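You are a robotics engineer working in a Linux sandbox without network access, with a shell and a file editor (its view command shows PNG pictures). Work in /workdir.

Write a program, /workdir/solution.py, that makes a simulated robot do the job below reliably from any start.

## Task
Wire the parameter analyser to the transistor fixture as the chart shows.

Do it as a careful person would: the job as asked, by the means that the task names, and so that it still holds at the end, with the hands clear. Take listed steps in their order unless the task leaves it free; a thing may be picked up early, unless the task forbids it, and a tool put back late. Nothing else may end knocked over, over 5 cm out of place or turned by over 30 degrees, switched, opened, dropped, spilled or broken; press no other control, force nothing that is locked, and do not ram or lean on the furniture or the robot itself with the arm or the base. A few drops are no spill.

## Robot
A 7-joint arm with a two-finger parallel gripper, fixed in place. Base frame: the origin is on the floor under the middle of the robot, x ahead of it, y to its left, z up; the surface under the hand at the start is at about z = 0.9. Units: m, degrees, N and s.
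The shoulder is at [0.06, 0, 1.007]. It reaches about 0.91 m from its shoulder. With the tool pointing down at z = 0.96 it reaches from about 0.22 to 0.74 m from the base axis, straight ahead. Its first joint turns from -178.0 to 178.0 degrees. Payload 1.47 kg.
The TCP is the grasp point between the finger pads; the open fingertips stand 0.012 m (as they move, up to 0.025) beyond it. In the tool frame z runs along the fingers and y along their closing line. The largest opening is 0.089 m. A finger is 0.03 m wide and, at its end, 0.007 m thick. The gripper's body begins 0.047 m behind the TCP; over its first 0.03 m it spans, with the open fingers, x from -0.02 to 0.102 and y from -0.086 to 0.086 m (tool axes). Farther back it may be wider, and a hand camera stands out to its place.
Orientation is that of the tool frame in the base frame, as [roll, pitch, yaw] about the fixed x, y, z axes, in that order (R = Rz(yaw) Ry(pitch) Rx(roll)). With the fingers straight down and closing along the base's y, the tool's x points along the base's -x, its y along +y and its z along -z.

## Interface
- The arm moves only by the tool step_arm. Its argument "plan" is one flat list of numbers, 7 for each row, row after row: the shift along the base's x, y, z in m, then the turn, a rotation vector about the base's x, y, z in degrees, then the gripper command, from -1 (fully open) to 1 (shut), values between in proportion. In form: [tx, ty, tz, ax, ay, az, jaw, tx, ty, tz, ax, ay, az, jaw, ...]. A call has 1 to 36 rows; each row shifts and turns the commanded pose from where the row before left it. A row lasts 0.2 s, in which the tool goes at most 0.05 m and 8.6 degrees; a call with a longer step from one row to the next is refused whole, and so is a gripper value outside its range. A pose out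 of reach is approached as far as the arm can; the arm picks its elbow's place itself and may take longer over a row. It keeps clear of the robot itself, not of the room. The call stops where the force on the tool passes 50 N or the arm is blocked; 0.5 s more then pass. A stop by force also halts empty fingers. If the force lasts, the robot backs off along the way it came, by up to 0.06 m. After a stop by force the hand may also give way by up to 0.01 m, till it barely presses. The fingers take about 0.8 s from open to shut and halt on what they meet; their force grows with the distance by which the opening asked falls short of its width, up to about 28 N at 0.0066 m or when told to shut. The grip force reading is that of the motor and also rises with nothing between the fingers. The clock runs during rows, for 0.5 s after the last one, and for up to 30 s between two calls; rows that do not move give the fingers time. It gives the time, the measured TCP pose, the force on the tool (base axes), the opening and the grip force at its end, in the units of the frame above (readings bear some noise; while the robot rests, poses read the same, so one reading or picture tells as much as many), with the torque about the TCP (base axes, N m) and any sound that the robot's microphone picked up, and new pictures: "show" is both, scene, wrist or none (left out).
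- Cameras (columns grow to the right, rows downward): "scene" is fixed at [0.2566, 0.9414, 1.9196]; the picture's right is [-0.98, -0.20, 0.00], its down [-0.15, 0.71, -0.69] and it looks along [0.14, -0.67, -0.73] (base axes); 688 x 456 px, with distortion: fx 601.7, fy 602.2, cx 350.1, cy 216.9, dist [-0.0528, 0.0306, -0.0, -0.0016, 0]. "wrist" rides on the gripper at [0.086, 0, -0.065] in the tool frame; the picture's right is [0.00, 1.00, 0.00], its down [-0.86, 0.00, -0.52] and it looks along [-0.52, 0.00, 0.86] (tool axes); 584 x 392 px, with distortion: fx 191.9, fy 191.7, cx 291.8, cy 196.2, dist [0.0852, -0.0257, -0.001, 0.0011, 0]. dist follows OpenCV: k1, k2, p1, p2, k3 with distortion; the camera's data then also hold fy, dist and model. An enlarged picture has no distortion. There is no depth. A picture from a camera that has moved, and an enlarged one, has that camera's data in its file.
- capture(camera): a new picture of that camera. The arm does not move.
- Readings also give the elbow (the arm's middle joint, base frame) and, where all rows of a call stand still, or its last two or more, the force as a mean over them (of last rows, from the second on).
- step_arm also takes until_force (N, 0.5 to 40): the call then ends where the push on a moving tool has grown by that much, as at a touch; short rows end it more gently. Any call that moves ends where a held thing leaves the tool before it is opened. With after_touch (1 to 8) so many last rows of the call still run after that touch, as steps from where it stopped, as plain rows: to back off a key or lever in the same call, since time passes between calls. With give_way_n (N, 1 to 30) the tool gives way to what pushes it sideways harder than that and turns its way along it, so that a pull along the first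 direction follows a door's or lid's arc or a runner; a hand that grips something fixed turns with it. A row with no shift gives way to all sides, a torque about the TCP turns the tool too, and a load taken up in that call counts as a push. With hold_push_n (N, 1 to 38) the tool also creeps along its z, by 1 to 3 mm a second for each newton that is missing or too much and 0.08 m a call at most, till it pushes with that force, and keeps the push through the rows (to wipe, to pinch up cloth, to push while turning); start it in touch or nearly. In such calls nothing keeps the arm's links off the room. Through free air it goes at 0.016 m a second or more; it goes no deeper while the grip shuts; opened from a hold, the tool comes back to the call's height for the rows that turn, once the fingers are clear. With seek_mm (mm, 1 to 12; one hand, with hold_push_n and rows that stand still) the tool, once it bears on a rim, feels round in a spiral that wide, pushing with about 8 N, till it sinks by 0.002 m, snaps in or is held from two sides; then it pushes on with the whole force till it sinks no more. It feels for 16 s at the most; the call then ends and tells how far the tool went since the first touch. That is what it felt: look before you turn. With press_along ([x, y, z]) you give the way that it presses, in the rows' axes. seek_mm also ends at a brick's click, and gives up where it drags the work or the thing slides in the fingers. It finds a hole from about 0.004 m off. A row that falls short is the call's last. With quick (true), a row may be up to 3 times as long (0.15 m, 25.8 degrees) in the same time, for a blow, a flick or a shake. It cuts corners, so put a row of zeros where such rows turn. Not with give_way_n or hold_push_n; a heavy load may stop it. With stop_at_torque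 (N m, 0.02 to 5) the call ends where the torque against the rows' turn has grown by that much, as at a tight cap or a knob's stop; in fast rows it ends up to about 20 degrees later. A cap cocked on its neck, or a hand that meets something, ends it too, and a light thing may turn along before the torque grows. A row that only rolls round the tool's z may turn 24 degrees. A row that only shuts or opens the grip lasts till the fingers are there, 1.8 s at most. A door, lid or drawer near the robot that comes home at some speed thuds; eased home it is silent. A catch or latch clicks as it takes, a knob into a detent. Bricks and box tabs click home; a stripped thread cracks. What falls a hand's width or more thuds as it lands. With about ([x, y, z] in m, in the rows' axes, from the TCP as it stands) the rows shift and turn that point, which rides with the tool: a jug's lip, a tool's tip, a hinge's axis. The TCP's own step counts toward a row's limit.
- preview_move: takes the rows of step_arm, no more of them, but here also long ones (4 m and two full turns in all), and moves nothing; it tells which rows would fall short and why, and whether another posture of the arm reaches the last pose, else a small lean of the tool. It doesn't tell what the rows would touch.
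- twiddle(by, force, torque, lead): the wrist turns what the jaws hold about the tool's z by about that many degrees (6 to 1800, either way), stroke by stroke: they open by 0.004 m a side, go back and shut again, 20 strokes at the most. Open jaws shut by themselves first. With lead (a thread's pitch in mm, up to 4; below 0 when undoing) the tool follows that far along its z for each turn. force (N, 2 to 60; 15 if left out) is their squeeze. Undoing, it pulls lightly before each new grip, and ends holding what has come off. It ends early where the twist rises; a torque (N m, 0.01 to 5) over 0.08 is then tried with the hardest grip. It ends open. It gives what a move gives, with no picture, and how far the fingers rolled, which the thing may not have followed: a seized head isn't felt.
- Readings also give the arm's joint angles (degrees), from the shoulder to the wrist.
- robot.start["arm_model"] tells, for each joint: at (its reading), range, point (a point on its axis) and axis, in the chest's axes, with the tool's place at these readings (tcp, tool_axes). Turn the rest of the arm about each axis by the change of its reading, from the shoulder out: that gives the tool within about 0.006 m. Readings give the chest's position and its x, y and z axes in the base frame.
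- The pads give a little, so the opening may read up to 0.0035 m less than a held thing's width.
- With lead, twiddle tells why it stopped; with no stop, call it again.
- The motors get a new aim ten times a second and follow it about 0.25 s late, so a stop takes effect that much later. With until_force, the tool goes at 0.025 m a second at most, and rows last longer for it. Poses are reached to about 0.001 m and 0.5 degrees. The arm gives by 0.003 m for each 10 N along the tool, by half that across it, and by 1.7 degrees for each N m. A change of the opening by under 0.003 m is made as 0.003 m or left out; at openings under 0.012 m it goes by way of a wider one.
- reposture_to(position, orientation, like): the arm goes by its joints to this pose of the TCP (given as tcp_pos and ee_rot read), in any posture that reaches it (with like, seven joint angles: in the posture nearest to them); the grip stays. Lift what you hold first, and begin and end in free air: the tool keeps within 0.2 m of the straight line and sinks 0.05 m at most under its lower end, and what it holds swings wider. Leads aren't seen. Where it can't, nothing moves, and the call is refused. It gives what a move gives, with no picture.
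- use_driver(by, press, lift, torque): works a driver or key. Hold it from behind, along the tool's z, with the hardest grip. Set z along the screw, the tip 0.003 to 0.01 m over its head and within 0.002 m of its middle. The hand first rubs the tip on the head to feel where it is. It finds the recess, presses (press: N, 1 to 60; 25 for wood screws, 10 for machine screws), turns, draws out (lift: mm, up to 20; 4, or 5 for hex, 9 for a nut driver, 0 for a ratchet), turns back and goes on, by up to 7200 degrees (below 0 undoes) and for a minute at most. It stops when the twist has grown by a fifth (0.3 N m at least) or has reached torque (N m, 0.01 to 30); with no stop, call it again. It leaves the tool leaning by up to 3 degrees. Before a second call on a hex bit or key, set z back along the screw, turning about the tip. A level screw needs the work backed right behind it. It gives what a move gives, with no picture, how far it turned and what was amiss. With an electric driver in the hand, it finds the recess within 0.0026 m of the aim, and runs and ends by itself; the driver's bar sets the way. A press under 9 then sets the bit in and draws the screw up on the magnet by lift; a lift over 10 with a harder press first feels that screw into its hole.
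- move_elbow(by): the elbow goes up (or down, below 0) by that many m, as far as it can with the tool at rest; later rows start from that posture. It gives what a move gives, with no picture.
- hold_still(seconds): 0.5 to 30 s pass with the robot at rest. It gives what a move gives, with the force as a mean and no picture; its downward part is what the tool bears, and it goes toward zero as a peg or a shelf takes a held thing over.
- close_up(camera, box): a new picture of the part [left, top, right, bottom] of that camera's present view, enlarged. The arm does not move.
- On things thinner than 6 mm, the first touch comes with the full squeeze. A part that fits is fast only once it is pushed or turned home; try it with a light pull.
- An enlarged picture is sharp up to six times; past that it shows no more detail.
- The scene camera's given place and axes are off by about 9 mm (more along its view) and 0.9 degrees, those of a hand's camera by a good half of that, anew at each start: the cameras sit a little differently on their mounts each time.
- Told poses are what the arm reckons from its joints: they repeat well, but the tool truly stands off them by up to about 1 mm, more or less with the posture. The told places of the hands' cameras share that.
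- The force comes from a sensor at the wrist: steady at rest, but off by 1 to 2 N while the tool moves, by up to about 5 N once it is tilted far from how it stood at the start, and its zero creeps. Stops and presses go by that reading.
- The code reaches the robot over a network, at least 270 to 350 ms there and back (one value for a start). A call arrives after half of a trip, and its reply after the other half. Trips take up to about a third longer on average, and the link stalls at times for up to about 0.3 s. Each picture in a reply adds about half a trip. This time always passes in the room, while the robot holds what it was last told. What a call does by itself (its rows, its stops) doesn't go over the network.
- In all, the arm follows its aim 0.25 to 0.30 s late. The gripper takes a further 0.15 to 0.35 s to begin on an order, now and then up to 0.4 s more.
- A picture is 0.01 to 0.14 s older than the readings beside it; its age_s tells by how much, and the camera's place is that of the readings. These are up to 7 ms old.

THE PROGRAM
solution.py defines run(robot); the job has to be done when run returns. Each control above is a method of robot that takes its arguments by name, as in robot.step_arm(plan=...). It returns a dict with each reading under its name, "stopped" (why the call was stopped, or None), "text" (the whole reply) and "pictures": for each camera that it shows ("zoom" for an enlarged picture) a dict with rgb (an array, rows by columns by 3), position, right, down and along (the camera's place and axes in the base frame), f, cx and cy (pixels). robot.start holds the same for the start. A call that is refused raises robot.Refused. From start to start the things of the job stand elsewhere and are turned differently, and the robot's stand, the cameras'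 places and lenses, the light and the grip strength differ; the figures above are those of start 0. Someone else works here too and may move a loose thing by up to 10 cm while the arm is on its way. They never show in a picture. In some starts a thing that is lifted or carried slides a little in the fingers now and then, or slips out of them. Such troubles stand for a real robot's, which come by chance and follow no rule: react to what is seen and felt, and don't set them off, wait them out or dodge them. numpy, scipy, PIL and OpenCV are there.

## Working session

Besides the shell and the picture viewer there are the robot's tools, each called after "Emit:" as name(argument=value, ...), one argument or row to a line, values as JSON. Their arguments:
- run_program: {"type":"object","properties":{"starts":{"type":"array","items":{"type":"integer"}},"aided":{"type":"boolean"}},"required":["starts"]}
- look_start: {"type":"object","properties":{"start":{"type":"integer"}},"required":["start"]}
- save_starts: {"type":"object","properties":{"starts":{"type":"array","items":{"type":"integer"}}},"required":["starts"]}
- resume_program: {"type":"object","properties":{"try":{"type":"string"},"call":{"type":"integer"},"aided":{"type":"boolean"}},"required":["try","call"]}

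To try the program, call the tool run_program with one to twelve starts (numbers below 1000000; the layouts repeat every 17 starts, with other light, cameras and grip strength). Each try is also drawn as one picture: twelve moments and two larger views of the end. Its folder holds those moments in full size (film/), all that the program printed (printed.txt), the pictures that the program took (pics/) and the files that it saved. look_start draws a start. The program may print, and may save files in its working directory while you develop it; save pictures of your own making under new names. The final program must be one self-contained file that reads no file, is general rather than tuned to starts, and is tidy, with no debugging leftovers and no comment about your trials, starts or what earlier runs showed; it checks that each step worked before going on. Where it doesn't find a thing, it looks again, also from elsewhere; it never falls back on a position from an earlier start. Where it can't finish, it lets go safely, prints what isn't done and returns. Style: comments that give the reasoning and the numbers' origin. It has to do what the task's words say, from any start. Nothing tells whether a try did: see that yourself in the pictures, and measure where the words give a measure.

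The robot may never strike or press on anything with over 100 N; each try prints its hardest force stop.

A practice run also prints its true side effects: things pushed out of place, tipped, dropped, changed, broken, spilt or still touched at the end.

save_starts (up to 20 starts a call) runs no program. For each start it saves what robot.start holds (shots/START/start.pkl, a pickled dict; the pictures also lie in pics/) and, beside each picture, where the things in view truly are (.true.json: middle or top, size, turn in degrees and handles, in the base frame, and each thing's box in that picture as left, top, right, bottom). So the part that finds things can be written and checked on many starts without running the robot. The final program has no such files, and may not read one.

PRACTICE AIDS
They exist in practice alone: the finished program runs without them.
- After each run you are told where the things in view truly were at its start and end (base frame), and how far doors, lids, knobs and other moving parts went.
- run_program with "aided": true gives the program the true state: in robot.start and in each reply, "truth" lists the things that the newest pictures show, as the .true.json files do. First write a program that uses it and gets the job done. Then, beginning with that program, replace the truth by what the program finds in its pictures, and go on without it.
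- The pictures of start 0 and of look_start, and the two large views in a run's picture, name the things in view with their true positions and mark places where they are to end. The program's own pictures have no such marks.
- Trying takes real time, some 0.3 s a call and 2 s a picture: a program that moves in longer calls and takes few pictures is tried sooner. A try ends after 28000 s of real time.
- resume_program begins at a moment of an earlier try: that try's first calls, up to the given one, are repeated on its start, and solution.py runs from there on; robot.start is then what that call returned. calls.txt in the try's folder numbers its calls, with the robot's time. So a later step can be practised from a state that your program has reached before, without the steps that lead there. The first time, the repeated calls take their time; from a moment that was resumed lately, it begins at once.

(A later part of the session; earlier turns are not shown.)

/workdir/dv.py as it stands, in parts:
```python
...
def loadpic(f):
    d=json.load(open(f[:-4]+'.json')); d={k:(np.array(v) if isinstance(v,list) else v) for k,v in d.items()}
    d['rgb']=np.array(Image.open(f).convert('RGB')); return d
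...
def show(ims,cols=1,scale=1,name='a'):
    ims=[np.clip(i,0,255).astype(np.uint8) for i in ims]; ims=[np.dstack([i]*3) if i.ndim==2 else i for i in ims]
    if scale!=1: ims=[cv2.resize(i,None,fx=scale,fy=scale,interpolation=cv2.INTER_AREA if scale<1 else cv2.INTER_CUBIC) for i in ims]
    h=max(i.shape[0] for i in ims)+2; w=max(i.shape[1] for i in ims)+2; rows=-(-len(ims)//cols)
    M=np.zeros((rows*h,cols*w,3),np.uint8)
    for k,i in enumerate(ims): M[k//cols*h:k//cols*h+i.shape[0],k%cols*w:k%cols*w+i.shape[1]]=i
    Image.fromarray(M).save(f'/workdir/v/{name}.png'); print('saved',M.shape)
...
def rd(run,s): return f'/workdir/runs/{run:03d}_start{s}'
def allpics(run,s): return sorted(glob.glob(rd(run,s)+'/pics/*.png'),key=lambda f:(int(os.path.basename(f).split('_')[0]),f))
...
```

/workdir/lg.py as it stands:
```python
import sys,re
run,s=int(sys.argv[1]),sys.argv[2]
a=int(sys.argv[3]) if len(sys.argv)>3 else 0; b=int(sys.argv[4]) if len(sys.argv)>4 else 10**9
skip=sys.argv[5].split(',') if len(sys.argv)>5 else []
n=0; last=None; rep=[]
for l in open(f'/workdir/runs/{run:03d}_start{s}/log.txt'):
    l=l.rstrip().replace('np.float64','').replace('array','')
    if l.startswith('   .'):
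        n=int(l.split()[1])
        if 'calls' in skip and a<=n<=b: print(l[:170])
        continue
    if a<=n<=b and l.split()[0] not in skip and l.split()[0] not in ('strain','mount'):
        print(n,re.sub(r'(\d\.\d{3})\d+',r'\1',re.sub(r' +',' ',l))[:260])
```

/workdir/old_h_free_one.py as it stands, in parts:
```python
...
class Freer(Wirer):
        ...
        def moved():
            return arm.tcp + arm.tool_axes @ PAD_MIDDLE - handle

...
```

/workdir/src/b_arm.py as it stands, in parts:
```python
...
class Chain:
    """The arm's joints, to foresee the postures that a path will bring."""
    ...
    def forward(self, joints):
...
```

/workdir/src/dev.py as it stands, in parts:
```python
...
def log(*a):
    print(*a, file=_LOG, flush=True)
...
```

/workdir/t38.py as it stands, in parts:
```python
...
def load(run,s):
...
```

```bash
cd /workdir && cp -r src bak/src_038 && python3 sm.py 38; grep -h -E "^(on top|order)" runs/038_start*/log.txt | cut -c1-200
```

```text
68 : |. | bluF3@42 Mf(0.654,-0.222,5) | slide@109 Mf(0.613,-0.212,-2) Mf(0.613,-0.212,-2),137 Mf(0.638,-0.213,-1) | bluA2@165 reloc,183 reloc,200 reloc,218 reloc,235 reloc,253 reloc cord,275 reloc,293 reloc cord,315 reloc cord,337 reloc,354 | yelA4@389 reloc CAUGHT CAUGHT SLIP,419 Ma(0.616,0.124,4) CAUGHT CAUGHT its lead is caught,504 Ma(0.599,0.109,12) nohold,522 reloc CAUGHT THUD@544 SLIP,546 reloc CAUGHT,579 CAUGHT its lead is caught,611 | yelF5@648 reloc CAUGHT CAUGHT,679 reloc,696 nohold,713 reloc,731 nohold,748 reloc,766 nohold | greA3@783 s |... | whiA6@946 reloc,963 

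70 : | yelA4@47 reloc,64 reloc,81 | yelF5@118 nohold,129 reloc,147 | whiA6@182 reloc,199 | whiF4@238 reloc,256 s |...... | redF2@529 s |... INSPECT 

72 : | whiA6@47 reloc,64 reloc,81 |. | yelA4@155 reloc CAUGHT CAUGHT CAUGHT,201 Ma(0.656,0.216,9) reloc,226 CAUGHT its lead is caught,264 reloc,281 reloc,302 | yelF5@338 s | oraF0@393 reloc,410 |..... | blaA5@630 m |. | bluF3@715 s |. INSPECT 

74 : | yelA4@49 reloc,66 |...... | greA3@331 s |...... INSPECT 

75 : | yelA4@47 reloc,64 s |...... | greF1@333 s |..... | bluA2@565 s INSPECT 

77 : | yelA4@47 reloc,64 reloc,81 CAUGHT CAUGHT its lead is caught,111 CAUGHT CAUGHT its lead is caught,138 reloc,155 m m s |. | whiA6@263 CAUGHT CAUGHT its lead is caught,293 |. | oraA1@366 CAUGHT CAUGHT its lead is caught,396 reloc,413 m m m m m m m m m missed,526 reloc,543 CAUGHT CAUGHT its lead is caught,575 CAUGHT CAUGHT its lead is caught,609 CAUGHT its lead is caught | oraF0@640 m | oraA1@690 reloc,707 reloc,724 CAUGHT CAUGHT its lead is caught,754 reloc,771 reloc cord,793 reloc | greA3@810 CAUGHT CAUGHT its lead is caught,840 | greF1@877 s | redF2@928 

78 : |. | bluF3@42 Mf(0.683,-0.186,3) the fixture did not tip | slide@119 Mf(0.599,-0.194,-2),150 Mf(0.627,-0.196,-2) | redA0@178 CAUGHT CAUGHT its lead is caught,208 reloc,225 CAUGHT its lead is caught,256 reloc,273 |. | bluA2@350 CAUGHT its lead is caught,380 reloc,397 CAUGHT its lead is caught,428 reloc,445 m m | yelA4@503 reloc CAUGHT CAUGHT,536 reloc CAUGHT CAUGHT,560 CAUGHT CAUGHT its lead is caught,594 Ma(0.626,0.129,1) s | yelF5@656 reloc,674 reloc CAUGHT CAUGHT,716 nohold,733 reloc,751 nohold,768 reloc,786 m m m m m m m m m missed,897 reloc,914 

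79 : |. | bluF3@42 Mf(0.698,-0.149,6) Mf(0.698,-0.149,6) | slide@113 Mf(0.649,-0.141,4),139 Mf(0.679,-0.140,4) Mf(0.679,-0.141,4) |. | yelF5@211 reloc,228 reloc CAUGHT,255 m s | yelA4@326 m m m m m m m m m missed,455 reloc,472 |. | whiF4@549 s | blaA5@608 s |. | greA3@698 s |.. | oraA1@830 s | redA0@885 s |. INSPECT 

80 : |. | yelF5@82 reloc,100 m m s |... | whiF4@284 s |. | greF1@375 s |... | bluF3@532 s |.. INSPECT 

82 : |. | bluF3@42 Mf(0.728,-0.170,13) Mf(0.728,-0.170,13) | slide@131 the fixture was not found agai,157 Mf(0.650,-0.141,4),190 Mf(0.683,-0.143,6) Mf(0.683,-0.143,6) |. | yelF5@257 reloc CAUGHT CAUGHT,285 Ma(0.676,0.181,0) reloc CAUGHT CAUGHT,337 reloc CAUGHT CAUGHT,376 m m m m m m m m m missed,508 reloc,525 | yelA4@564 reloc CAUGHT CAUGHT,597 reloc,615 CAUGHT CAUGHT its lead is caught,648 reloc,666 m m s |. | whiF4@777 s |. | oraA1@868 s |.. | blaA5@995 Ma(0.676,0.180,0) 

83 : | yelA4@47 reloc CAUGHT CAUGHT,68 reloc,86 reloc,103 m m s |.. | whiF4@251 reloc,268 reloc,285 s |.. | oraF0@422 s s s W m m m m m m | oraA1@577 Mf(0.663,-0.247,-2) |.. | blaA5@693 s | blaF6@749 s |.. INSPECT 

84 : |. | bluF3@42 Mf(0.690,-0.160,6) Mf(0.690,-0.160,6) | slide@103 Mf(0.651,-0.146,4),126 Mf(0.680,-0.148,4) Mf(0.681,-0.148,4) |. | whiA6@192 reloc,209 |... | oraF0@365 s | oraA1@419 reloc,436 |...... INSPECT 

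on top {'black': ['green'], 'white': ['green', 'black']} unseen []
order ['blue', 'yellow', 'green', 'black', 'white', 'orange', 'red']
on top {'black': ['green'], 'white': ['yellow']} unseen []
order ['yellow', 'white', 'orange', 'green', 'black', 'red', 'blue']
on top {'yellow': ['white'], 'green': ['orange'], 'blue': ['black']} unseen []
order ['white', 'yellow', 'orange', 'green', 'red', 'black', 'blue']
on top {'black': ['green']} unseen []
order ['yellow', 'white', 'orange', 'green', 'black', 'red', 'blue']
on top {'green': ['orange'], 'blue': ['black']} unseen []
order ['yellow', 'white', 'orange', 'green', 'red', 'black', 'blue']
on top {'red': ['green'], 'black': ['red', 'green']} unseen []
order ['yellow', 'white', 'orange', 'green', 'red', 'black', 'blue']
on top {'blue': ['red'], 'black': ['green']} unseen []
order ['red', 'blue', 'yellow', 'white', 'orange', 'green', 'black']
on top {'orange': ['green', 'black'], 'green': ['black']} unseen []
order ['blue', 'yellow', 'white', 'black', 'green', 'orange', 'red']
on top {'red': ['blue'], 'white': ['orange']} unseen []
order ['yellow', 'orange', 'white', 'green', 'black', 'blue', 'red']
on top {} unseen []
order ['blue', 'yellow', 'white', 'orange', 'green', 'black', 'red']
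on top {'orange': ['green'], 'black': ['blue']} unseen []
order ['yellow', 'white', 'green', 'orange', 'blue', 'black', 'red']
on top {'orange': ['white'], 'yellow': ['white']} unseen []
order ['blue', 'white', 'yellow', 'orange', 'green', 'black', 'red']
```

```bash
cd /workdir && python3 lg.py 38 77 81 112 calls,rough | cut -c1-150 | sed 's/ q \[.*\] */ /'; python3 lg.py 38 77 263 293 calls,rough | cut -c1-150 | sed 's/ q \[.*\] */ /' | tail -24
```

```text
   . 81 step 152.3 [0.4804, -0.3862, 1.1397] F [1.4, -1.3, 0.6] w 0.0245 
81 ===== yellow analyser 4
   . 82 repo 154.5 [0.3798, -0.003, 1.2597] F [1.7, -0.7, 0.8] w 0.0245 
   . 83 step 156.1 [0.3802, -0.0049, 1.2585] F [1.8, -0.7, 0.8] w 0.0124 
   . 84 capture wrist
   . 85 close_up wrist
   . 86 close_up wrist
   . 87 repo 161.8 [0.4291, -0.0437, 1.259] F [-1.4, 2.6, 0.0] w 0.0124 
   . 88 step 165.3 [0.4167, 0.2161, 1.0176] F [-1.5, 3.0, 0.4] w 0.0124 
   . 89 close_up wrist
89 close [(([0.405, 0.265, 0.907]), (102.4), 0.96)]
89 others []
89 take [0.405 0.265 0.899] az 102 tilt 50 roll 0 open 0.022 crowding 17.2
   . 90 step 170.4 [0.4087, 0.248, 0.949] F [-2.9, 3.5, 0.8] w 0.0224 
   . 91 step 172.9 [0.4091, 0.248, 0.9306] F [-3.4, 3.3, 3.2] w 0.0219 stopped in row 9: the force on the tool change
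91 landed 3.9
   . 92 step 174.0 [0.409, 0.2479, 0.9308] F [-2.9, 3.7, 1.9] w 0.0224 
   . 93 step 175.4 [0.4091, 0.2478, 0.9311] F [-2.5, 3.7, 1.0] w 0.0133 
93 width 0.013
93 tip [10.250 0. 51.370] way 0
   . 94 step 177.9 [0.4093, 0.2474, 0.9663] F [-2.6, 3.5, 0.8] w 0.0133 
   . 95 step 184.1 [0.4539, 0.1572, 1.0393] F [0.7, 0.4, 0.1] w 0.0133 stopped in row 9: the force on the tool change
95 caught [0.7 0.4 0.1] [0.453 0.157 1.039]
   . 96 step 185.1 [0.4485, 0.1658, 1.0395] F [0.7, 0.7, -0.5] w 0.0133 
   . 97 step 190.5 [0.4134, 0.2374, 0.9752] F [-2.6, 3.2, 0.5] w 0.0133 stopped in row 8: the force on the tool chang
97 caught [-2.6 3.2 0.5] [0.413 0.237 0.975]
   . 98 step 191.6 [0.4182, 0.2287, 0.9753] F [-2.6, 3.7, 0.1] w 0.0133 
   . 99 step 193.5 [0.4095, 0.2472, 0.9565] F [-2.5, 3.3, 0.2] w 0.0133 
   . 100 step 196.4 [0.4095, 0.2468, 1.0074] F [-2.8, 3.5, 0.9] w 0.0133 
   . 101 step 199.2 [0.41, 0.2475, 1.0571] F [-2.6, 4.0, 0.8] w 0.0133 
   . 102 step 202.1 [0.4093, 0.2473, 1.1072] F [-2.5, 3.1, 0.5] w 0.0133 
   . 103 step 204.9 [0.4096, 0.2478, 1.1568] F [-2.5, 3.4, 0.2] w 0.0133 
   . 104 step 208.0 [0.4092, 0.2471, 1.2064] F [-2.8, 3.3, 0.2] w 0.0133 
   . 105 step 210.8 [0.409, 0.2476, 1.2567] F [-2.5, 3.7, 0.8] w 0.0133 
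   . 106 step 213.7 [0.4093, 0.2468, 1.306] F [-2.4, 3.4, 0.4] w 0.0133 
106 peeled [0.409 0.247 1.306] [-0.5 0.1 0.4]
   . 107 step 228.5 [0.4093, 0.2476, 0.9567] F [-2.4, 3.5, 0.9] w 0.0133 
   . 108 step 231.1 [0.4097, 0.2476, 0.9306] F [-2.6, 3.6, 2.0] w 0.0133 stopped in row 9: the force on the tool cha
   . 109 step 232.9 [0.4096, 0.2474, 0.9307] F [-2.6, 3.4, 1.3] w 0.024 
   . 110 step 234.9 [0.4095, 0.2468, 1.1399] F [-2.6, 3.7, 0.8] w 0.024 
110 TROUBLE the plug did not go into the analyser: its lead is caught
   . 111 step 236.0 [0.4095, 0.247, 1.1395] F [-2.3, 3.7, 0.5] w 0.024 
111 ===== yellow analyser 4
   . 112 repo 238.9 [0.3799, -0.0042, 1.26] F [2.2, -0.8, 1.2] w 0.024 
275 tip [12.453 -0. 50.252] way 0
   . 276 step 547.3 [0.5067, 0.3112, 0.9668] F [-1.3, 2.8, 0.5] w 0.0133 
   . 277 step 558.7 [0.4866, 0.0781, 1.0643] F [1.5, -0.9, 0.2] w 0.0128 stopped in row 14: the force on the tool ch
277 caught [ 1.5 -0.9 0.2] [0.486 0.078 1.064]
   . 278 step 559.8 [0.4877, 0.0883, 1.0639] F [1.4, -0.5, 0.4] w 0.0128 
   . 279 step 568.9 [0.5036, 0.2683, 0.9857] F [-0.8, 2.7, 0.4] w 0.0128 stopped in row 11: the force on the tool chan
279 caught [-0.8 2.7 0.4] [0.503 0.268 0.985]
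   . 280 step 569.9 [0.5021, 0.2585, 0.9856] F [-0.6, 2.6, 0.6] w 0.0128 
   . 281 step 573.2 [0.5062, 0.3113, 0.9561] F [-1.6, 2.8, 1.0] w 0.0128 
   . 282 step 576.0 [0.5061, 0.3112, 1.007] F [-1.6, 2.8, 1.3] w 0.0128 
   . 283 step 578.9 [0.5065, 0.3113, 1.0568] F [-1.5, 2.9, 0.7] w 0.0128 
   . 284 step 581.7 [0.5062, 0.3106, 1.1065] F [-1.5, 2.5, 0.5] w 0.0128 
   . 285 step 584.5 [0.5059, 0.3112, 1.1563] F [-1.3, 3.0, 1.1] w 0.0128 
   . 286 step 587.4 [0.5061, 0.3111, 1.2064] F [-1.3, 2.8, 0.7] w 0.0128 
   . 287 step 590.2 [0.5067, 0.3112, 1.256] F [-1.3, 3.1, 1.1] w 0.0128 
   . 288 step 593.0 [0.5066, 0.311, 1.3054] F [-1.6, 3.0, 0.8] w 0.0128 
288 peeled [0.506 0.311 1.306] [ 0.5 -0.2 0.1]
   . 289 step 607.9 [0.5065, 0.3115, 0.9566] F [-1.3, 2.8, 0.9] w 0.0128 
   . 290 step 610.6 [0.5064, 0.3114, 0.9299] F [-1.2, 2.5, 1.8] w 0.0128 stopped in row 9: the force on the tool chang
   . 291 step 612.1 [0.5064, 0.3114, 0.9298] F [-1.3, 2.8, 0.9] w 0.024 
   . 292 step 614.2 [0.5067, 0.3106, 1.1397] F [-1.2, 3.4, 0.8] w 0.024 
292 TROUBLE the plug did not go into the analyser: its lead is caught
   . 293 step 615.3 [0.5065, 0.311, 1.1399] F [-1.4, 3.2, 1.1] w 0.024 
293 ===== white analyser 6
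```

```bash
cd /workdir && grep -h -B1 "^caught" runs/038_start*/log.txt | grep -v "^--" | grep "^   \." | cut -c1-100 | awk '{print $2,$5,$6,$7,$9,$10,$11}' | column -c 200 | head -50; grep -c "^caught" runs/038_start*/log.txt
```

```text
runs/038_start68/log.txt:9
runs/038_start70/log.txt:0
runs/038_start72/log.txt:4
runs/038_start74/log.txt:0
runs/038_start75/log.txt:0
runs/038_start77/log.txt:17
runs/038_start78/log.txt:13
runs/038_start79/log.txt:1
runs/038_start80/log.txt:0
runs/038_start82/log.txt:10
runs/038_start83/log.txt:2
runs/038_start84/log.txt:0bash: column: command not found
```

```bash
cd /workdir && cat > t42.py <<'E'
import sys,re,ast,glob,pickle,numpy as np
exec(open('src/a_geometry.py').read()); exec(open('src/b_arm.py').read())
np.set_printoptions(precision=2,suppress=True)
ch=Chain(pickle.load(open('shots/0/start.pkl','rb')))
for d in sorted(glob.glob('runs/034_start*')+glob.glob('runs/038_start*')):
    A=[];B=[];T=[]
    for l in open(d+'/log.txt'):
        m=re.search(r'\w{4} ([\d.]+) (\[[^\]]*\]) F (\[[^\]]*\]) w (\S+) q (\[[^\]]*\]) *(.*)',l)
        if not m or 'stopped' in m.group(6): continue
        p=ast.literal_eval(m.group(2))
        if p[2]<1.06: continue
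        R=ch.forward(np.array(ast.literal_eval(m.group(5)),float))[1]
        t=float(m.group(1))
        A.append(np.c_[R,np.eye(3)]);B.append(ast.literal_eval(m.group(3)));T.append(t)
    A=np.array(A);B=np.array(B);keep=np.ones(len(A),bool)
    for _ in range(3):
        x=np.linalg.lstsq(A[keep].reshape(-1,6),B[keep].ravel(),rcond=None)[0]
        r=np.linalg.norm(A@x-B,axis=1); keep=r<max(2.5*np.median(r),1)
    print(d[-7:],'b',x[:3],'|b| %.1f'%np.linalg.norm(x[:3]),'c',x[3:],'res med %.2f p90 %.2f'%(np.median(r),np.percentile(r,90)))
E
python3 t42.py
```

```text
start51 b [ 0.01 -0.01  0.08] |b| 0.1 c [0.48 0.16 0.02] res med 0.43 p90 0.70
start52 b [-0.06  0.1  -0.19] |b| 0.2 c [ 1.42 -0.59 -0.04] res med 0.61 p90 1.92
start53 b [ 0.01 -0.19  0.27] |b| 0.3 c [-0.59  0.15  1.47] res med 0.93 p90 1.98
start54 b [0.15 0.03 0.25] |b| 0.3 c [-0.    0.56 -0.34] res med 0.55 p90 0.93
start55 b [-0.02  0.28 -0.78] |b| 0.8 c [-0.2  -0.02 -0.2 ] res med 0.52 p90 1.11
start56 b [ 0.05  0.02 -0.03] |b| 0.1 c [-0.01  0.21  0.62] res med 0.48 p90 0.82
start57 b [-0.12 -0.12 -0.01] |b| 0.2 c [-0.03  0.84 -0.  ] res med 0.61 p90 1.15
start58 b [ 0.07 -0.05  0.76] |b| 0.8 c [0.7  0.52 0.19] res med 0.69 p90 1.09
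start59 b [ 0.09  0.   -0.24] |b| 0.3 c [-0.15  0.14 -0.08] res med 0.45 p90 0.81
start61 b [ 0.02  0.01 -0.39] |b| 0.4 c [-0.49  0.27 -0.62] res med 0.52 p90 0.85
start62 b [ 0.24 -0.12  1.1 ] |b| 1.1 c [-1.38 -0.95  1.37] res med 0.41 p90 1.50
start65 b [-0.04 -0.21 -0.27] |b| 0.3 c [-0.73  0.41 -0.21] res med 0.60 p90 1.29
start68 b [ 0.12 -0.05 -0.16] |b| 0.2 c [-0.02 -0.06 -0.68] res med 0.60 p90 1.48
start70 b [-0.07  0.04  0.33] |b| 0.3 c [ 0.56 -0.12  0.48] res med 0.49 p90 0.76
start72 b [ 0.09  0.03 -0.09] |b| 0.1 c [ 0.3   0.16 -0.18] res med 0.34 p90 0.70
start74 b [ 0.05  0.05 -0.13] |b| 0.1 c [ 0.58 -0.06 -0.76] res med 0.57 p90 1.08
start75 b [ 0.16 -0.13  0.14] |b| 0.3 c [-0.41  0.06  0.4 ] res med 0.52 p90 0.84
start77 b [ 0.12 -0.27  4.62] |b| 4.6 c [-1.12 -0.33  4.12] res med 1.00 p90 1.65
start78 b [ 0.07 -1.2  -1.96] |b| 2.3 c [-0.11  0.25 -2.98] res med 1.38 p90 2.83
start79 b [ 0.08 -0.12 -0.55] |b| 0.6 c [-0.32 -0.16 -0.16] res med 0.59 p90 1.00
start80 b [-0.02  0.15  0.38] |b| 0.4 c [1.05 0.67 1.12] res med 0.56 p90 1.87
start82 b [0.17 0.05 0.17] |b| 0.2 c [-0.88  0.31  0.26] res med 0.79 p90 3.83
start83 b [ 0.07  0.01 -0.23] |b| 0.2 c [-0.1   0.21 -0.22] res med 0.38 p90 0.70
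start84 b [ 0.05  0.01 -0.09] |b| 0.1 c [-0.18  0.24 -0.6 ] res med 0.37 p90 0.62
```

```bash
cd /workdir && python3 lg.py 38 79 205 500 rough,peel | cut -c1-200; echo; python3 lg.py 38 82 376 530 rough,peel | cut -c1-200
```

```text
209 push seated 3.6:3(4) 3.8:5(2) 4.6:6(1) 7.3:6(1) 7.6:8(1) 8.5:10(2) 9.0:12(2) 9.2:14(2) R 10.1:14(1) 10.2:16(3) 10.2:19(1) 13.9:17(1)
211 ===== yellow fixture 5
219 close [(([ 0.638, -0.353, 0.908]), (-68.1), 0.95)]
219 others [('white', ([ 0.589, -0.377, 0.908]), (-85.1), 0.79)]
219 relocate to [ 0.553 -0.358 0.900] swing -6.500 failures 0
219 take [ 0.638 -0.353 0.900] az -68 tilt 15 roll 0 open 0.022 crowding 0.0
221 landed 0.9
223 width 0.013
228 ===== yellow fixture 5
236 close [(([0.597, 0.274, 0.908]), (94.9), 0.97)]
236 others [('white', ([0.524, 0.283, 0.908]), (97.9), 0.92)]
236 relocate to [0.452 0.281 0.900] swing 0.0 failures 0
237 take [0.597 0.274 0.900] az 295 tilt 60 roll 0 open 0.03 crowding 0.0
239 landed 0.4
241 width 0.013
242 caught [ 0.5 -3. -0.1] [0.550 0.292 0.945]
251 peeled [0.566 0.027 1.281] [0.5 0.3 0.7]
255 ===== yellow fixture 5
263 close []
267 close [(([ 0.554, -0.335, 0.908]), (-85.6), 0.93)]
267 others [('orange', ([ 0.503, -0.361, 0.908]), (-89.6), 0.86), ('white', ([ 0.589, -0.375, 0.908]), (-75.6), 0.93)]
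267 take [ 0.554 -0.335 0.900] az -86 tilt 50 roll 0 open 0.022 crowding 0.0
269 landed 0.5
271 width 0.013
271 tip [12.336 -0. 49.891] way 0
277 touch -0.4
287 push missed 0.0:3(1) -0.1:7(1) 0.0:9(2)
306 push stuck 1.2:3(1) 3.4:5(3) 3.9:6(1) 4.3:8(2) 7.8:7(1) 7.7:9(1) 8.1:13(3) 8.7:14(2) R 9.5:13(3) 9.4:16(1) 9.9:19(2) 10.0:21(2)
324 push seated 10.5:3(1) 10.5:6(1) 10.5:8(1) 10.6:11(3) 10.6:14(3) R 10.9:14(4) 10.9:15(2) 10.8:18(2) 10.9:20(2) 15.0:18(1)
326 ===== yellow analyser 4
334 close []
338 close [(([0.451, 0.282 , 0.908]), (110.4), 0.85)]
338 others [('orange', ([0.493, 0.299, 0.908]), (82.9), 0.71), ('white', ([0.526, 0.283, 0.908]), (94.4), 0.76)]
338 take [0.451 0.282 0.900] az 110 tilt 50 roll 0 open 0.022 crowding 1.9
340 landed 0.6
342 width 0.013
342 tip [12.851 -0. 50.524] way 0
348 touch -1.4
358 push missed 0.3:3(1) 0.3:6(2) 0.4:8(1)
369 push missed 0.1:4(1) 0.2:6(2) 0.2:8(1) 0.3:11(2)
379 push missed 0.2:2(0) 0.3:7(2) 0.2:9(2)
389 push missed 0.5:3(1) 0.6:7(3) 0.5:10(3)
400 push missed 0.5:3(1) 0.5:6(0) 0.5:8(0) 0.5:11(2)
410 push missed 0.7:3(0) 0.8:5(0) 0.8:8(3)
420 push missed 0.5:3(0) 0.5:7(2) 0.5:8(0)
435 push missed 3.2:2(1) 3.7:4(1) 4.2:7(2) 4.3:9(2) 4.7:12(2) 4.7:14(1) R 5.3:13(5) 5.4:16(2)
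446 push missed 0.5:3(1) 0.4:6(0) 0.4:8(1) 0.4:12(2)
454 TROUBLE the plug did not go into the analyser: missed
455 ===== yellow analyser 4
463 close [(([0.452, 0.284, 0.908]), (120.4), 0.94)]
463 others [('orange', ([0.493, 0.299, 0.908]), (81.9), 0.85), ('green', ([0.476, 0.375 , 0.908]), (85.9), 0.64), ('white', ([0.526, 0.283, 0.908]), (94.9), 0.52)]
463 relocate to [0.448 0.201 0.900] swing -14.999 failures 1
463 take [0.452 0.284 0.900] az 120 tilt 50 roll 0 open 0.022 crowding 6.7
465 landed 0.4
467 width 0.013
472 ===== yellow analyser 4
480 close [(([0.437, 0.203 , 0.908]), (118.9), 0.96)]
480 others []
480 take [0.437 0.203 0.900] az 119 tilt 50 roll 0 open 0.022 crowding 0.0
482 landed 0.6
484 width 0.012
485 flattened 0.2 [-0.5 -0.4 0.7]
486 tip [10.437 -0. 52.178] way 0
492 touch -1.1

376 ===== yellow fixture 5
384 close []
388 close [(([ 0.470, -0.298, 0.909]), (-107.9), 0.86)]
388 others [('black', ([ 0.426, -0.285, 0.909]), (-96.9), 0.82)]
388 take [ 0.470 -0.298 0.901] az -108 tilt 50 roll 0 open 0.022 crowding 18.3
390 landed 3.3
392 width 0.013
392 tip [11.573 0. 51.862] way 0
398 touch -1.8
409 push missed 0.0:3(1) 0.0:6(2) 0.0:8(1) 0.0:11(2)
419 push missed 0.0:2(1) 0.0:6(2) 0.0:8(1)
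429 push missed -0.2:3(1) -0.1:6(0) -0.1:9(1)
440 push missed 0.0:2(1) -0.1:6(2) 0.0:7(1) 0.0:11(2)
451 push missed 0.0:3(1) 0.0:6(2) 0.1:8(1) 0.0:11(2)
467 push missed 2.9:1(1) 3.9:3(0) 4.1:7(2) 4.5:8(1) 4.5:10(2) 4.4:14(2) R 5.7:12(5) 5.7:15(3) 5.8:17(2)
477 push missed 0.2:4(1) 0.2:5(0) 0.1:8(1)
488 push missed 0.4:3(1) 0.4:6(2) 0.5:8(1) 0.3:11(1)
499 push missed 0.3:3(1) 0.3:6(0) 0.3:8(0) 0.4:12(2)
507 TROUBLE the plug did not go into the fixture: missed
508 ===== yellow fixture 5
516 close [(([ 0.469, -0.293, 0.909]), (-133.9), 0.96)]
516 others [('orange', ([ 0.483, -0.378, 0.909]), (-92.4), 0.89), ('green', ([ 0.452, -0.214, 0.909]), (-93.9), 0.61), ('black', ([ 0.426, -0.285, 0.909]), (-96.9), 0.86)]
516 relocate to [ 0.516 -0.306 0.901] swing 29.499 failures 1
516 take [ 0.469 -0.293 0.901] az -134 tilt 50 roll 0 open 0.022 crowding 19.7
518 landed 2.9
520 width 0.013
525 ===== yellow fixture 5
```

```bash
cd /workdir && cat dv.py t31.py; ls runs/038_start79/pics | wc -l; ls runs/038_start79/pics | sed -n '95,135p' | tr '\n' ' '
```

```text
import json, glob, os, sys, pickle, numpy as np, cv2
from PIL import Image
src=''.join(open(f).read() for f in sorted(glob.glob('/workdir/src/[a-z]_*.py')))
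def log(*a): pass
exec(compile(src,'sol','exec'))
np.set_printoptions(precision=4, suppress=True, linewidth=200)
def rundir(run): return glob.glob(f'/workdir/runs/{int(run):03d}_*')[0]
def loadpic(f):
    d=json.load(open(f[:-4]+'.json')); d={k:(np.array(v) if isinstance(v,list) else v) for k,v in d.items()}
    d['rgb']=np.array(Image.open(f).convert('RGB')); return d
def pics(run,pat='*'): return sorted(glob.glob(rundir(run)+f'/pics/{pat}.png'),key=lambda f:int(os.path.basename(f).split('_')[0]))
def pic(run,n): return loadpic([f for f in pics(run,f'{n:03d}_*') if 'scene' not in f or n>0][0])
def show(ims,cols=1,scale=1,name='a'):
    ims=[np.clip(i,0,255).astype(np.uint8) for i in ims]; ims=[np.dstack([i]*3) if i.ndim==2 else i for i in ims]
    if scale!=1: ims=[cv2.resize(i,None,fx=scale,fy=scale,interpolation=cv2.INTER_AREA if scale<1 else cv2.INTER_CUBIC) for i in ims]
    h=max(i.shape[0] for i in ims)+2; w=max(i.shape[1] for i in ims)+2; rows=-(-len(ims)//cols)
    M=np.zeros((rows*h,cols*w,3),np.uint8)
    for k,i in enumerate(ims): M[k//cols*h:k//cols*h+i.shape[0],k%cols*w:k%cols*w+i.shape[1]]=i
    Image.fromarray(M).save(f'/workdir/v/{name}.png'); print('saved',M.shape)
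import re,ast
def survey012(s):
    d=glob.glob(f'/workdir/runs/012_start{s}')[0]; t=open(d+'/printed.txt').read()
    mount=np.array(ast.literal_eval(re.search(r'mount (\[.*\])',t).group(1))); b=ast.literal_eval(re.search(r'boxes (\[\[.*\]\])',t).group(1))
    boxes=[Box('analyser',.07,b[0]),Box('fixture',.055,b[1])]
    fs=sorted(glob.glob(d+'/pics/*.png'))
    return mount,boxes,[View(loadpic(f),mount) for f in fs[2:]]
def truth(s):
    out={}
    for cam in ('scene','wrist'):
        for t in json.load(open(f'/workdir/shots/{s}/pics/000_{cam}.true.json'))['things']:
            if 'plug' in t['name']: out[(t['name'].split()[0],tuple(t['centre']))]=(t['name'].split()[0],np.array(t['centre']),t['yaw']+90)
    return list(out.values())
def rd(run,s): return f'/workdir/runs/{run:03d}_start{s}'
def allpics(run,s): return sorted(glob.glob(rd(run,s)+'/pics/*.png'),key=lambda f:(int(os.path.basename(f).split('_')[0]),f))
def index(run,s):
    "per-plug sections of log.txt: (title, lines, picture files)"
    fs=[f for f in allpics(run,s) if not os.path.basename(f).startswith('000')]
    calls=[l.split() for l in open(rd(run,s)+'/calls.txt')]; T={int(c[0]):float(c[1]) for c in calls if c and c[0].isdigit()}
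    secs=[['survey',[],[]]]; k=0
    for l in open(rd(run,s)+'/log.txt'):
        if l.startswith('====='): secs.append([l.strip()[6:],[],[]])
        secs[-1][1].append(l.rstrip().replace('np.float64','').replace('array',''))
        if l.startswith('   .') and (' capture ' in l or ' close_up ' in l or l.rstrip().endswith('[pic]')) and k<len(fs): secs[-1][2].append(fs[k]); k+=1
    return secs
def getmount(run,s):
    t=open(rd(run,s)+'/log.txt').read(); return np.array(ast.literal_eval(re.search(r'mount (\[.*\])',t).group(1)))
from t20 import *
def maps(items,crop=(60,330,80,750),scale=1,cols=2):
    L=[]
    for run,s,n in items:
        ns=[k for k,_ in roughs(run,s) if k>=n]; w=mapat(run,s,ns[0])
        a=np.clip(w.map.tone*170,0,255).astype(np.uint8)[crop[0]:crop[1],crop[2]:crop[3]].copy()
        cv2.putText(a,f'{s}@{ns[0]}',(2,14),0,0.5,(255,0,255),1); L.append(a)
    show(L,cols,scale)
if __name__=='__main__':
    run=int(sys.argv[1]); maps([(run,*map(int,x.split('@'))) for x in sys.argv[2:]],scale=1.25)
388
107_wrist.json 107_wrist.png 109_wrist.json 109_wrist.png 111_wrist.json 111_wrist.png 113_wrist.json 113_wrist.png 116_wrist.json 116_wrist.png 125_wrist.json 125_wrist.png 128_zoom.json 128_zoom.png 130_wrist.json 130_wrist.png 131_zoom.json 131_zoom.png 132_zoom.json 132_zoom.png 134_zoom.json 134_zoom.png 138_zoom.json 138_zoom.png 144_wrist.json 144_wrist.png 146_wrist.json 146_wrist.png 148_wrist.json 148_wrist.png 150_wrist.json 150_wrist.png 152_wrist.json 152_wrist.png 155_wrist.json 155_wrist.png 163_wrist.json 163_wrist.png 164_zoom.json 164_zoom.png 165_zoom.json 
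```

```bash
cd /workdir && cat > t43.py <<'E'
from dv import *
def picat(run,s,n):
    fs=[f for f in allpics(run,s) if int(os.path.basename(f).split('_')[0])<=n and 'scene' not in f]; return fs[-1]
if __name__=='__main__':
    run=int(sys.argv[1]); L=[]
    for x in sys.argv[2:]:
        s,n=map(int,x.split('@')); f=picat(run,s,n); a=loadpic(f)['rgb']
        if 'wrist' in f: a=cv2.resize(a[146:266,202:382],(584,392),interpolation=cv2.INTER_CUBIC)
        a=np.ascontiguousarray(a); cv2.putText(a,f'{s}@'+os.path.basename(f),(2,16),0,0.6,(255,0,255),2); L.append(a)
    show(L,3,0.75)
E
python3 t43.py 38 79@338 79@342 79@352 82@388 82@392 82@402 79@480 79@485 79@497
```

```text
saved (888, 1320, 3)
```

View /workdir/v/a.png

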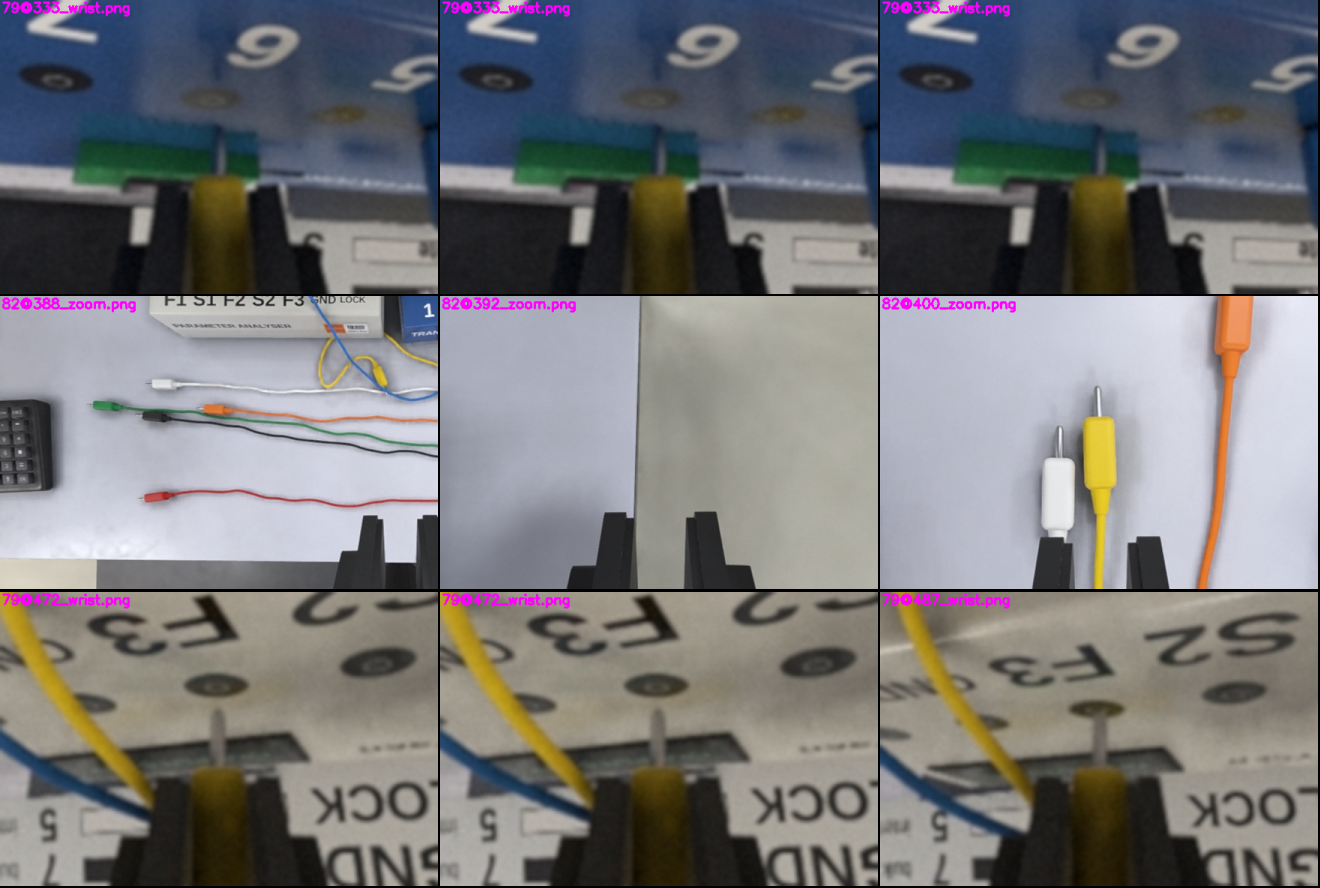

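```bash
cd /workdir && cat > t43.py <<'E'
from dv import *
def picat(run,s,n):
    fs=[f for f in allpics(run,s) if not os.path.basename(f).startswith('000')]; k=0; last=None
    for l in open(rd(run,s)+'/log.txt'):
        if l.startswith('   .'):
            if int(l.split()[1])>n: break
            if (' capture ' in l or ' close_up ' in l or l.rstrip().endswith('[pic]')) and k<len(fs): last=fs[k]; k+=1
    return last
if __name__=='__main__':
    run=int(sys.argv[1]); L=[]
    for x in sys.argv[2:]:
        s,n=map(int,x.rstrip('f').split('@')); f=picat(run,s,n); a=loadpic(f)['rgb']
        if 'wrist' in f and not x.endswith('f'): a=cv2.resize(a[146:266,202:382],(584,392),interpolation=cv2.INTER_CUBIC)
        a=np.ascontiguousarray(a); cv2.putText(a,x,(2,16),0,0.6,(255,0,255),2); L.append(a)
    show(L,3,0.7)
E
python3 t43.py 38 79@338 79@342 79@353 82@388 82@392 82@403 79@480 79@485 79@497
```

```text
saved (828, 1233, 3)
```

View /workdir/v/a.png

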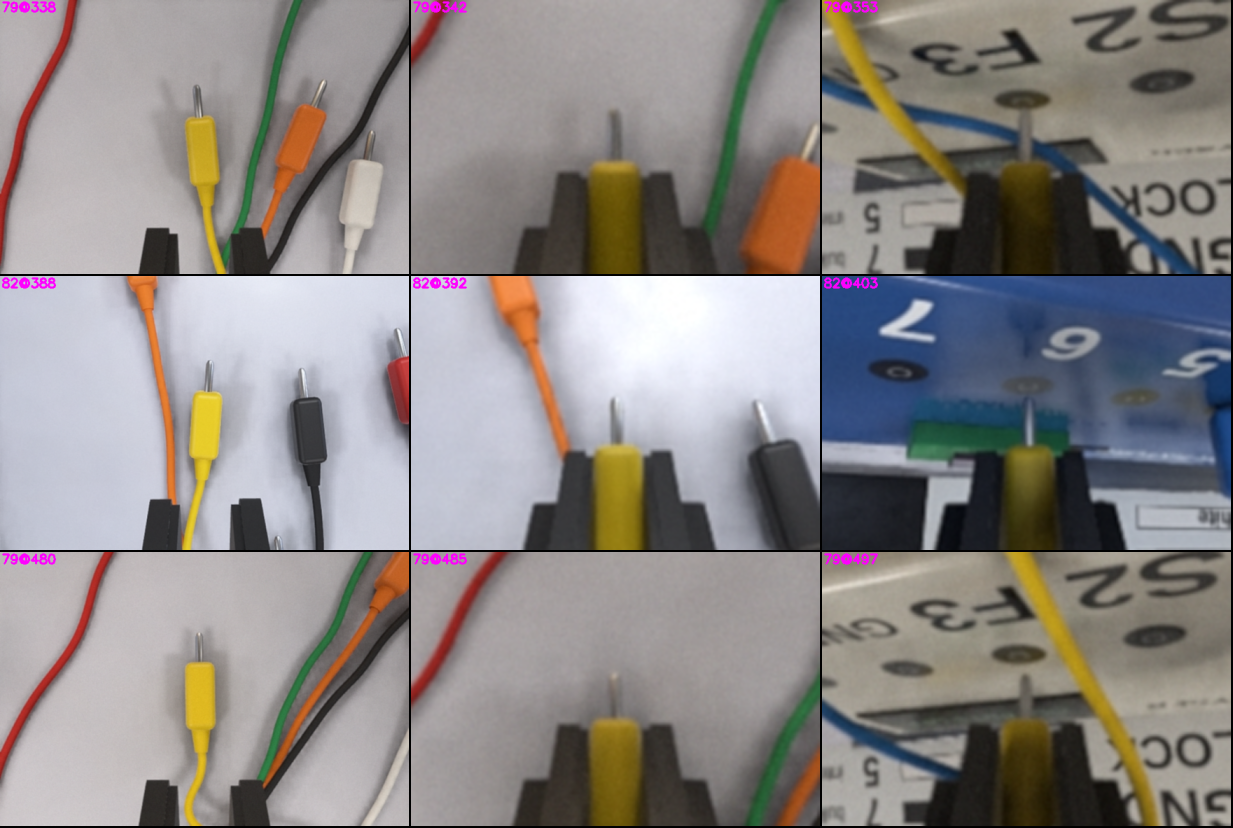

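```bash
cd /workdir && cat > t44.py <<'E'
import sys,re,glob,collections
T=collections.defaultdict(list)
for run in sys.argv[1:]:
  for d in sorted(glob.glob(f'runs/{int(run):03d}_start*')):
    peeled=set(); moved=set(); cur=None; rec=None; n=0
    def done():
        global rec
        if rec and rec['p']: T[rec['k']].append((''.join(rec['p']),d[-2:]+'@'+str(rec['n'])))
        rec=None
    for l in open(d+'/log.txt'):
        w=l.split()
        if not w: continue
        if w[0]=='.': n=int(w[1]); continue
        if w[0]=='=====': done(); cur=w[1]; flat=False; crowd=0
        elif w[0]=='peeled': peeled.add(cur)
        elif w[0]=='relocate': moved.add(cur)
        elif w[0]=='take': crowd=float(w[-1])
        elif w[0]=='landed': landed=float(w[1])
        elif w[0]=='flattened': flat=True
        elif w[0]=='tip': rec=dict(k=('flat' if flat else 'raised' if crowd>3 and landed<3 else 'oncord' if landed>=3 else 'plain','peeled' if cur in peeled else 'moved' if cur in moved else 'fresh'),p=[],n=n)
        elif w[0]=='push' and rec: rec['p'].append({'seated':'+','stuck':'s','missed':'m'}[w[1]])
    done()
for k in sorted(T):
    c=collections.Counter(p for p,_ in T[k]); print(k,len(T[k]),dict(c),[x for p,x in T[k] if len(p)>3])
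E
python3 t44.py 38
```

```text
('flat', 'peeled') 13 {'+': 7, 'mms+': 2, 'mmmmmmmmm': 1, 'm+': 1, 'mm+': 1, 's+': 1} ['77@169', '77@427', '82@680']
('oncord', 'fresh') 9 {'+': 6, 's+': 3} []
('oncord', 'peeled') 4 {'+': 2, 's+': 1, 'mmmmmmmmm': 1} ['82@392']
('plain', 'fresh') 87 {'+': 70, 's+': 15, 'm+': 1, 'sssmmmmmm+': 1} ['83@434']
('plain', 'moved') 14 {'+': 11, 's+': 2, 'mms+': 1} ['80@112']
('plain', 'peeled') 6 {'s+': 1, 'mmmmmmmmm': 2, 'ms+': 1, 'mms+': 1, '+': 1} ['78@798', '79@342', '83@115']
('raised', 'fresh') 8 {'+': 7, 's+': 1} []
('raised', 'moved') 4 {'+': 3, 's+': 1} []
('raised', 'peeled') 1 {'+': 1} []
```

```bash
cd /workdir && python3 lg.py 38 68 165 390 rough,others,landed,width | cut -c1-150; python3 t43.py 38 68@173 68@191 68@208 68@226 68@243 68@261 68@283 68@301 68@345
```

```text
165 order ['blue', 'yellow', 'green', 'black', 'white', 'orange', 'red']
165 ===== blue analyser 2
173 close [(([0.303, 0.232, 0.908]), (120.0), 0.97)]
173 relocate to [0.419 0.213 0.900] swing -15.000 failures 0
174 take [0.303 0.232 0.900] az 300 tilt 50 roll 0 open 0.022 crowding 0.0
183 ===== blue analyser 2
191 close [(([0.414, 0.219, 0.908]), (118.5), 0.97)]
191 relocate to [0.474 0.237 0.900] swing -13.500 failures 0
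191 take [0.414 0.219 0.900] az 159 tilt 30 roll 15 open 0.038 crowding 0.3
200 ===== blue analyser 2
208 close [(([0.471 , 0.247, 0.908]), (131.5), 0.96)]
208 relocate to [0.426 0.217 0.900] swing -26.500 failures 0
209 take [0.471 0.247 0.900] az 282 tilt 60 roll 10 open 0.034 crowding 0.0
218 ===== blue analyser 2
226 close [(([0.427, 0.227, 0.908]), (113.0), 0.96)]
226 relocate to [0.480 0.24 0.900] swing -7.999 failures 1
226 take [0.427 0.227 0.900] az 113 tilt 0 roll 0 open 0.022 crowding 0.0
235 ===== blue analyser 2
243 close [(([0.479, 0.241, 0.908]), (107.0), 0.96)]
243 relocate to [0.425 0.216 0.900] swing -1.999 failures 1
244 take [0.479 0.241 0.900] az 287 tilt 50 roll 10 open 0.019 crowding 0.0
253 ===== blue analyser 2
261 close [(([0.422, 0.222, 0.908]), (117.0), 0.94)]
261 relocate to [0.479 0.238 0.900] swing -11.999 failures 2
266 cord grasp [0.497 0.083 0.900] -56.820 cost 0.144 36
266 take [0.497 0.083 0.900] az -57 tilt 0 roll 0 open 0.013 crowding 0.0
275 ===== blue analyser 2
283 close [(([0.437, 0.205, 0.908]), (148.5), 0.95)]
283 relocate to [0.480 0.24 0.900] swing -43.5 failures 0
284 take [0.437 0.205 0.900] az 328 tilt 50 roll 0 open 0.022 crowding 0.0
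293 ===== blue analyser 2
301 close [(([0.478, 0.244, 0.908]), (117.0), 0.93)]
301 relocate to [0.426 0.217 0.900] swing -12.0 failures 2
306 cord grasp [0.507 0.189 0.900] 117.765 cost 0.174 20
306 take [0.507 0.189 0.900] az 118 tilt 0 roll 0 open 0.013 crowding 14.7
315 ===== blue analyser 2
323 close [(([0.429, 0.229 , 0.908]), (127.0), 0.96)]
323 relocate to [0.47 0.235 0.900] swing -22.000 failures 2
328 cord grasp [0.466 0.182 0.900] -47.267 cost 0.043 28
328 take [0.466 0.182 0.900] az -47 tilt 0 roll 0 open 0.013 crowding 0.0
337 ===== blue analyser 2
345 close [(([0.468, 0.235, 0.908]), (133.0), 0.96)]
345 relocate to [0.455 0.186 0.900] swing -28.000 failures 3
345 take [0.468 0.235 0.900] az 133 tilt 30 roll 0 open 0.022 crowding 0.0
354 ===== blue analyser 2
362 close [(([0.450, 0.192, 0.908]), (133.0), 0.96)]
362 take [0.450 0.192 0.900] az 123 tilt 50 roll 0 open 0.026 crowding 5.8
366 tip [11.021 -0. 52.524] way 0
372 touch 0.0
387 push seated 5.4:1(2) 6.7:3(1) 7.7:5(1) 8.6:6(1) 9.5:8(1) 9.9:12(2) 10.1:14(2) R 14.0:8(3)
389 ===== yellow analyser 4
saved (828, 1233, 3)
```

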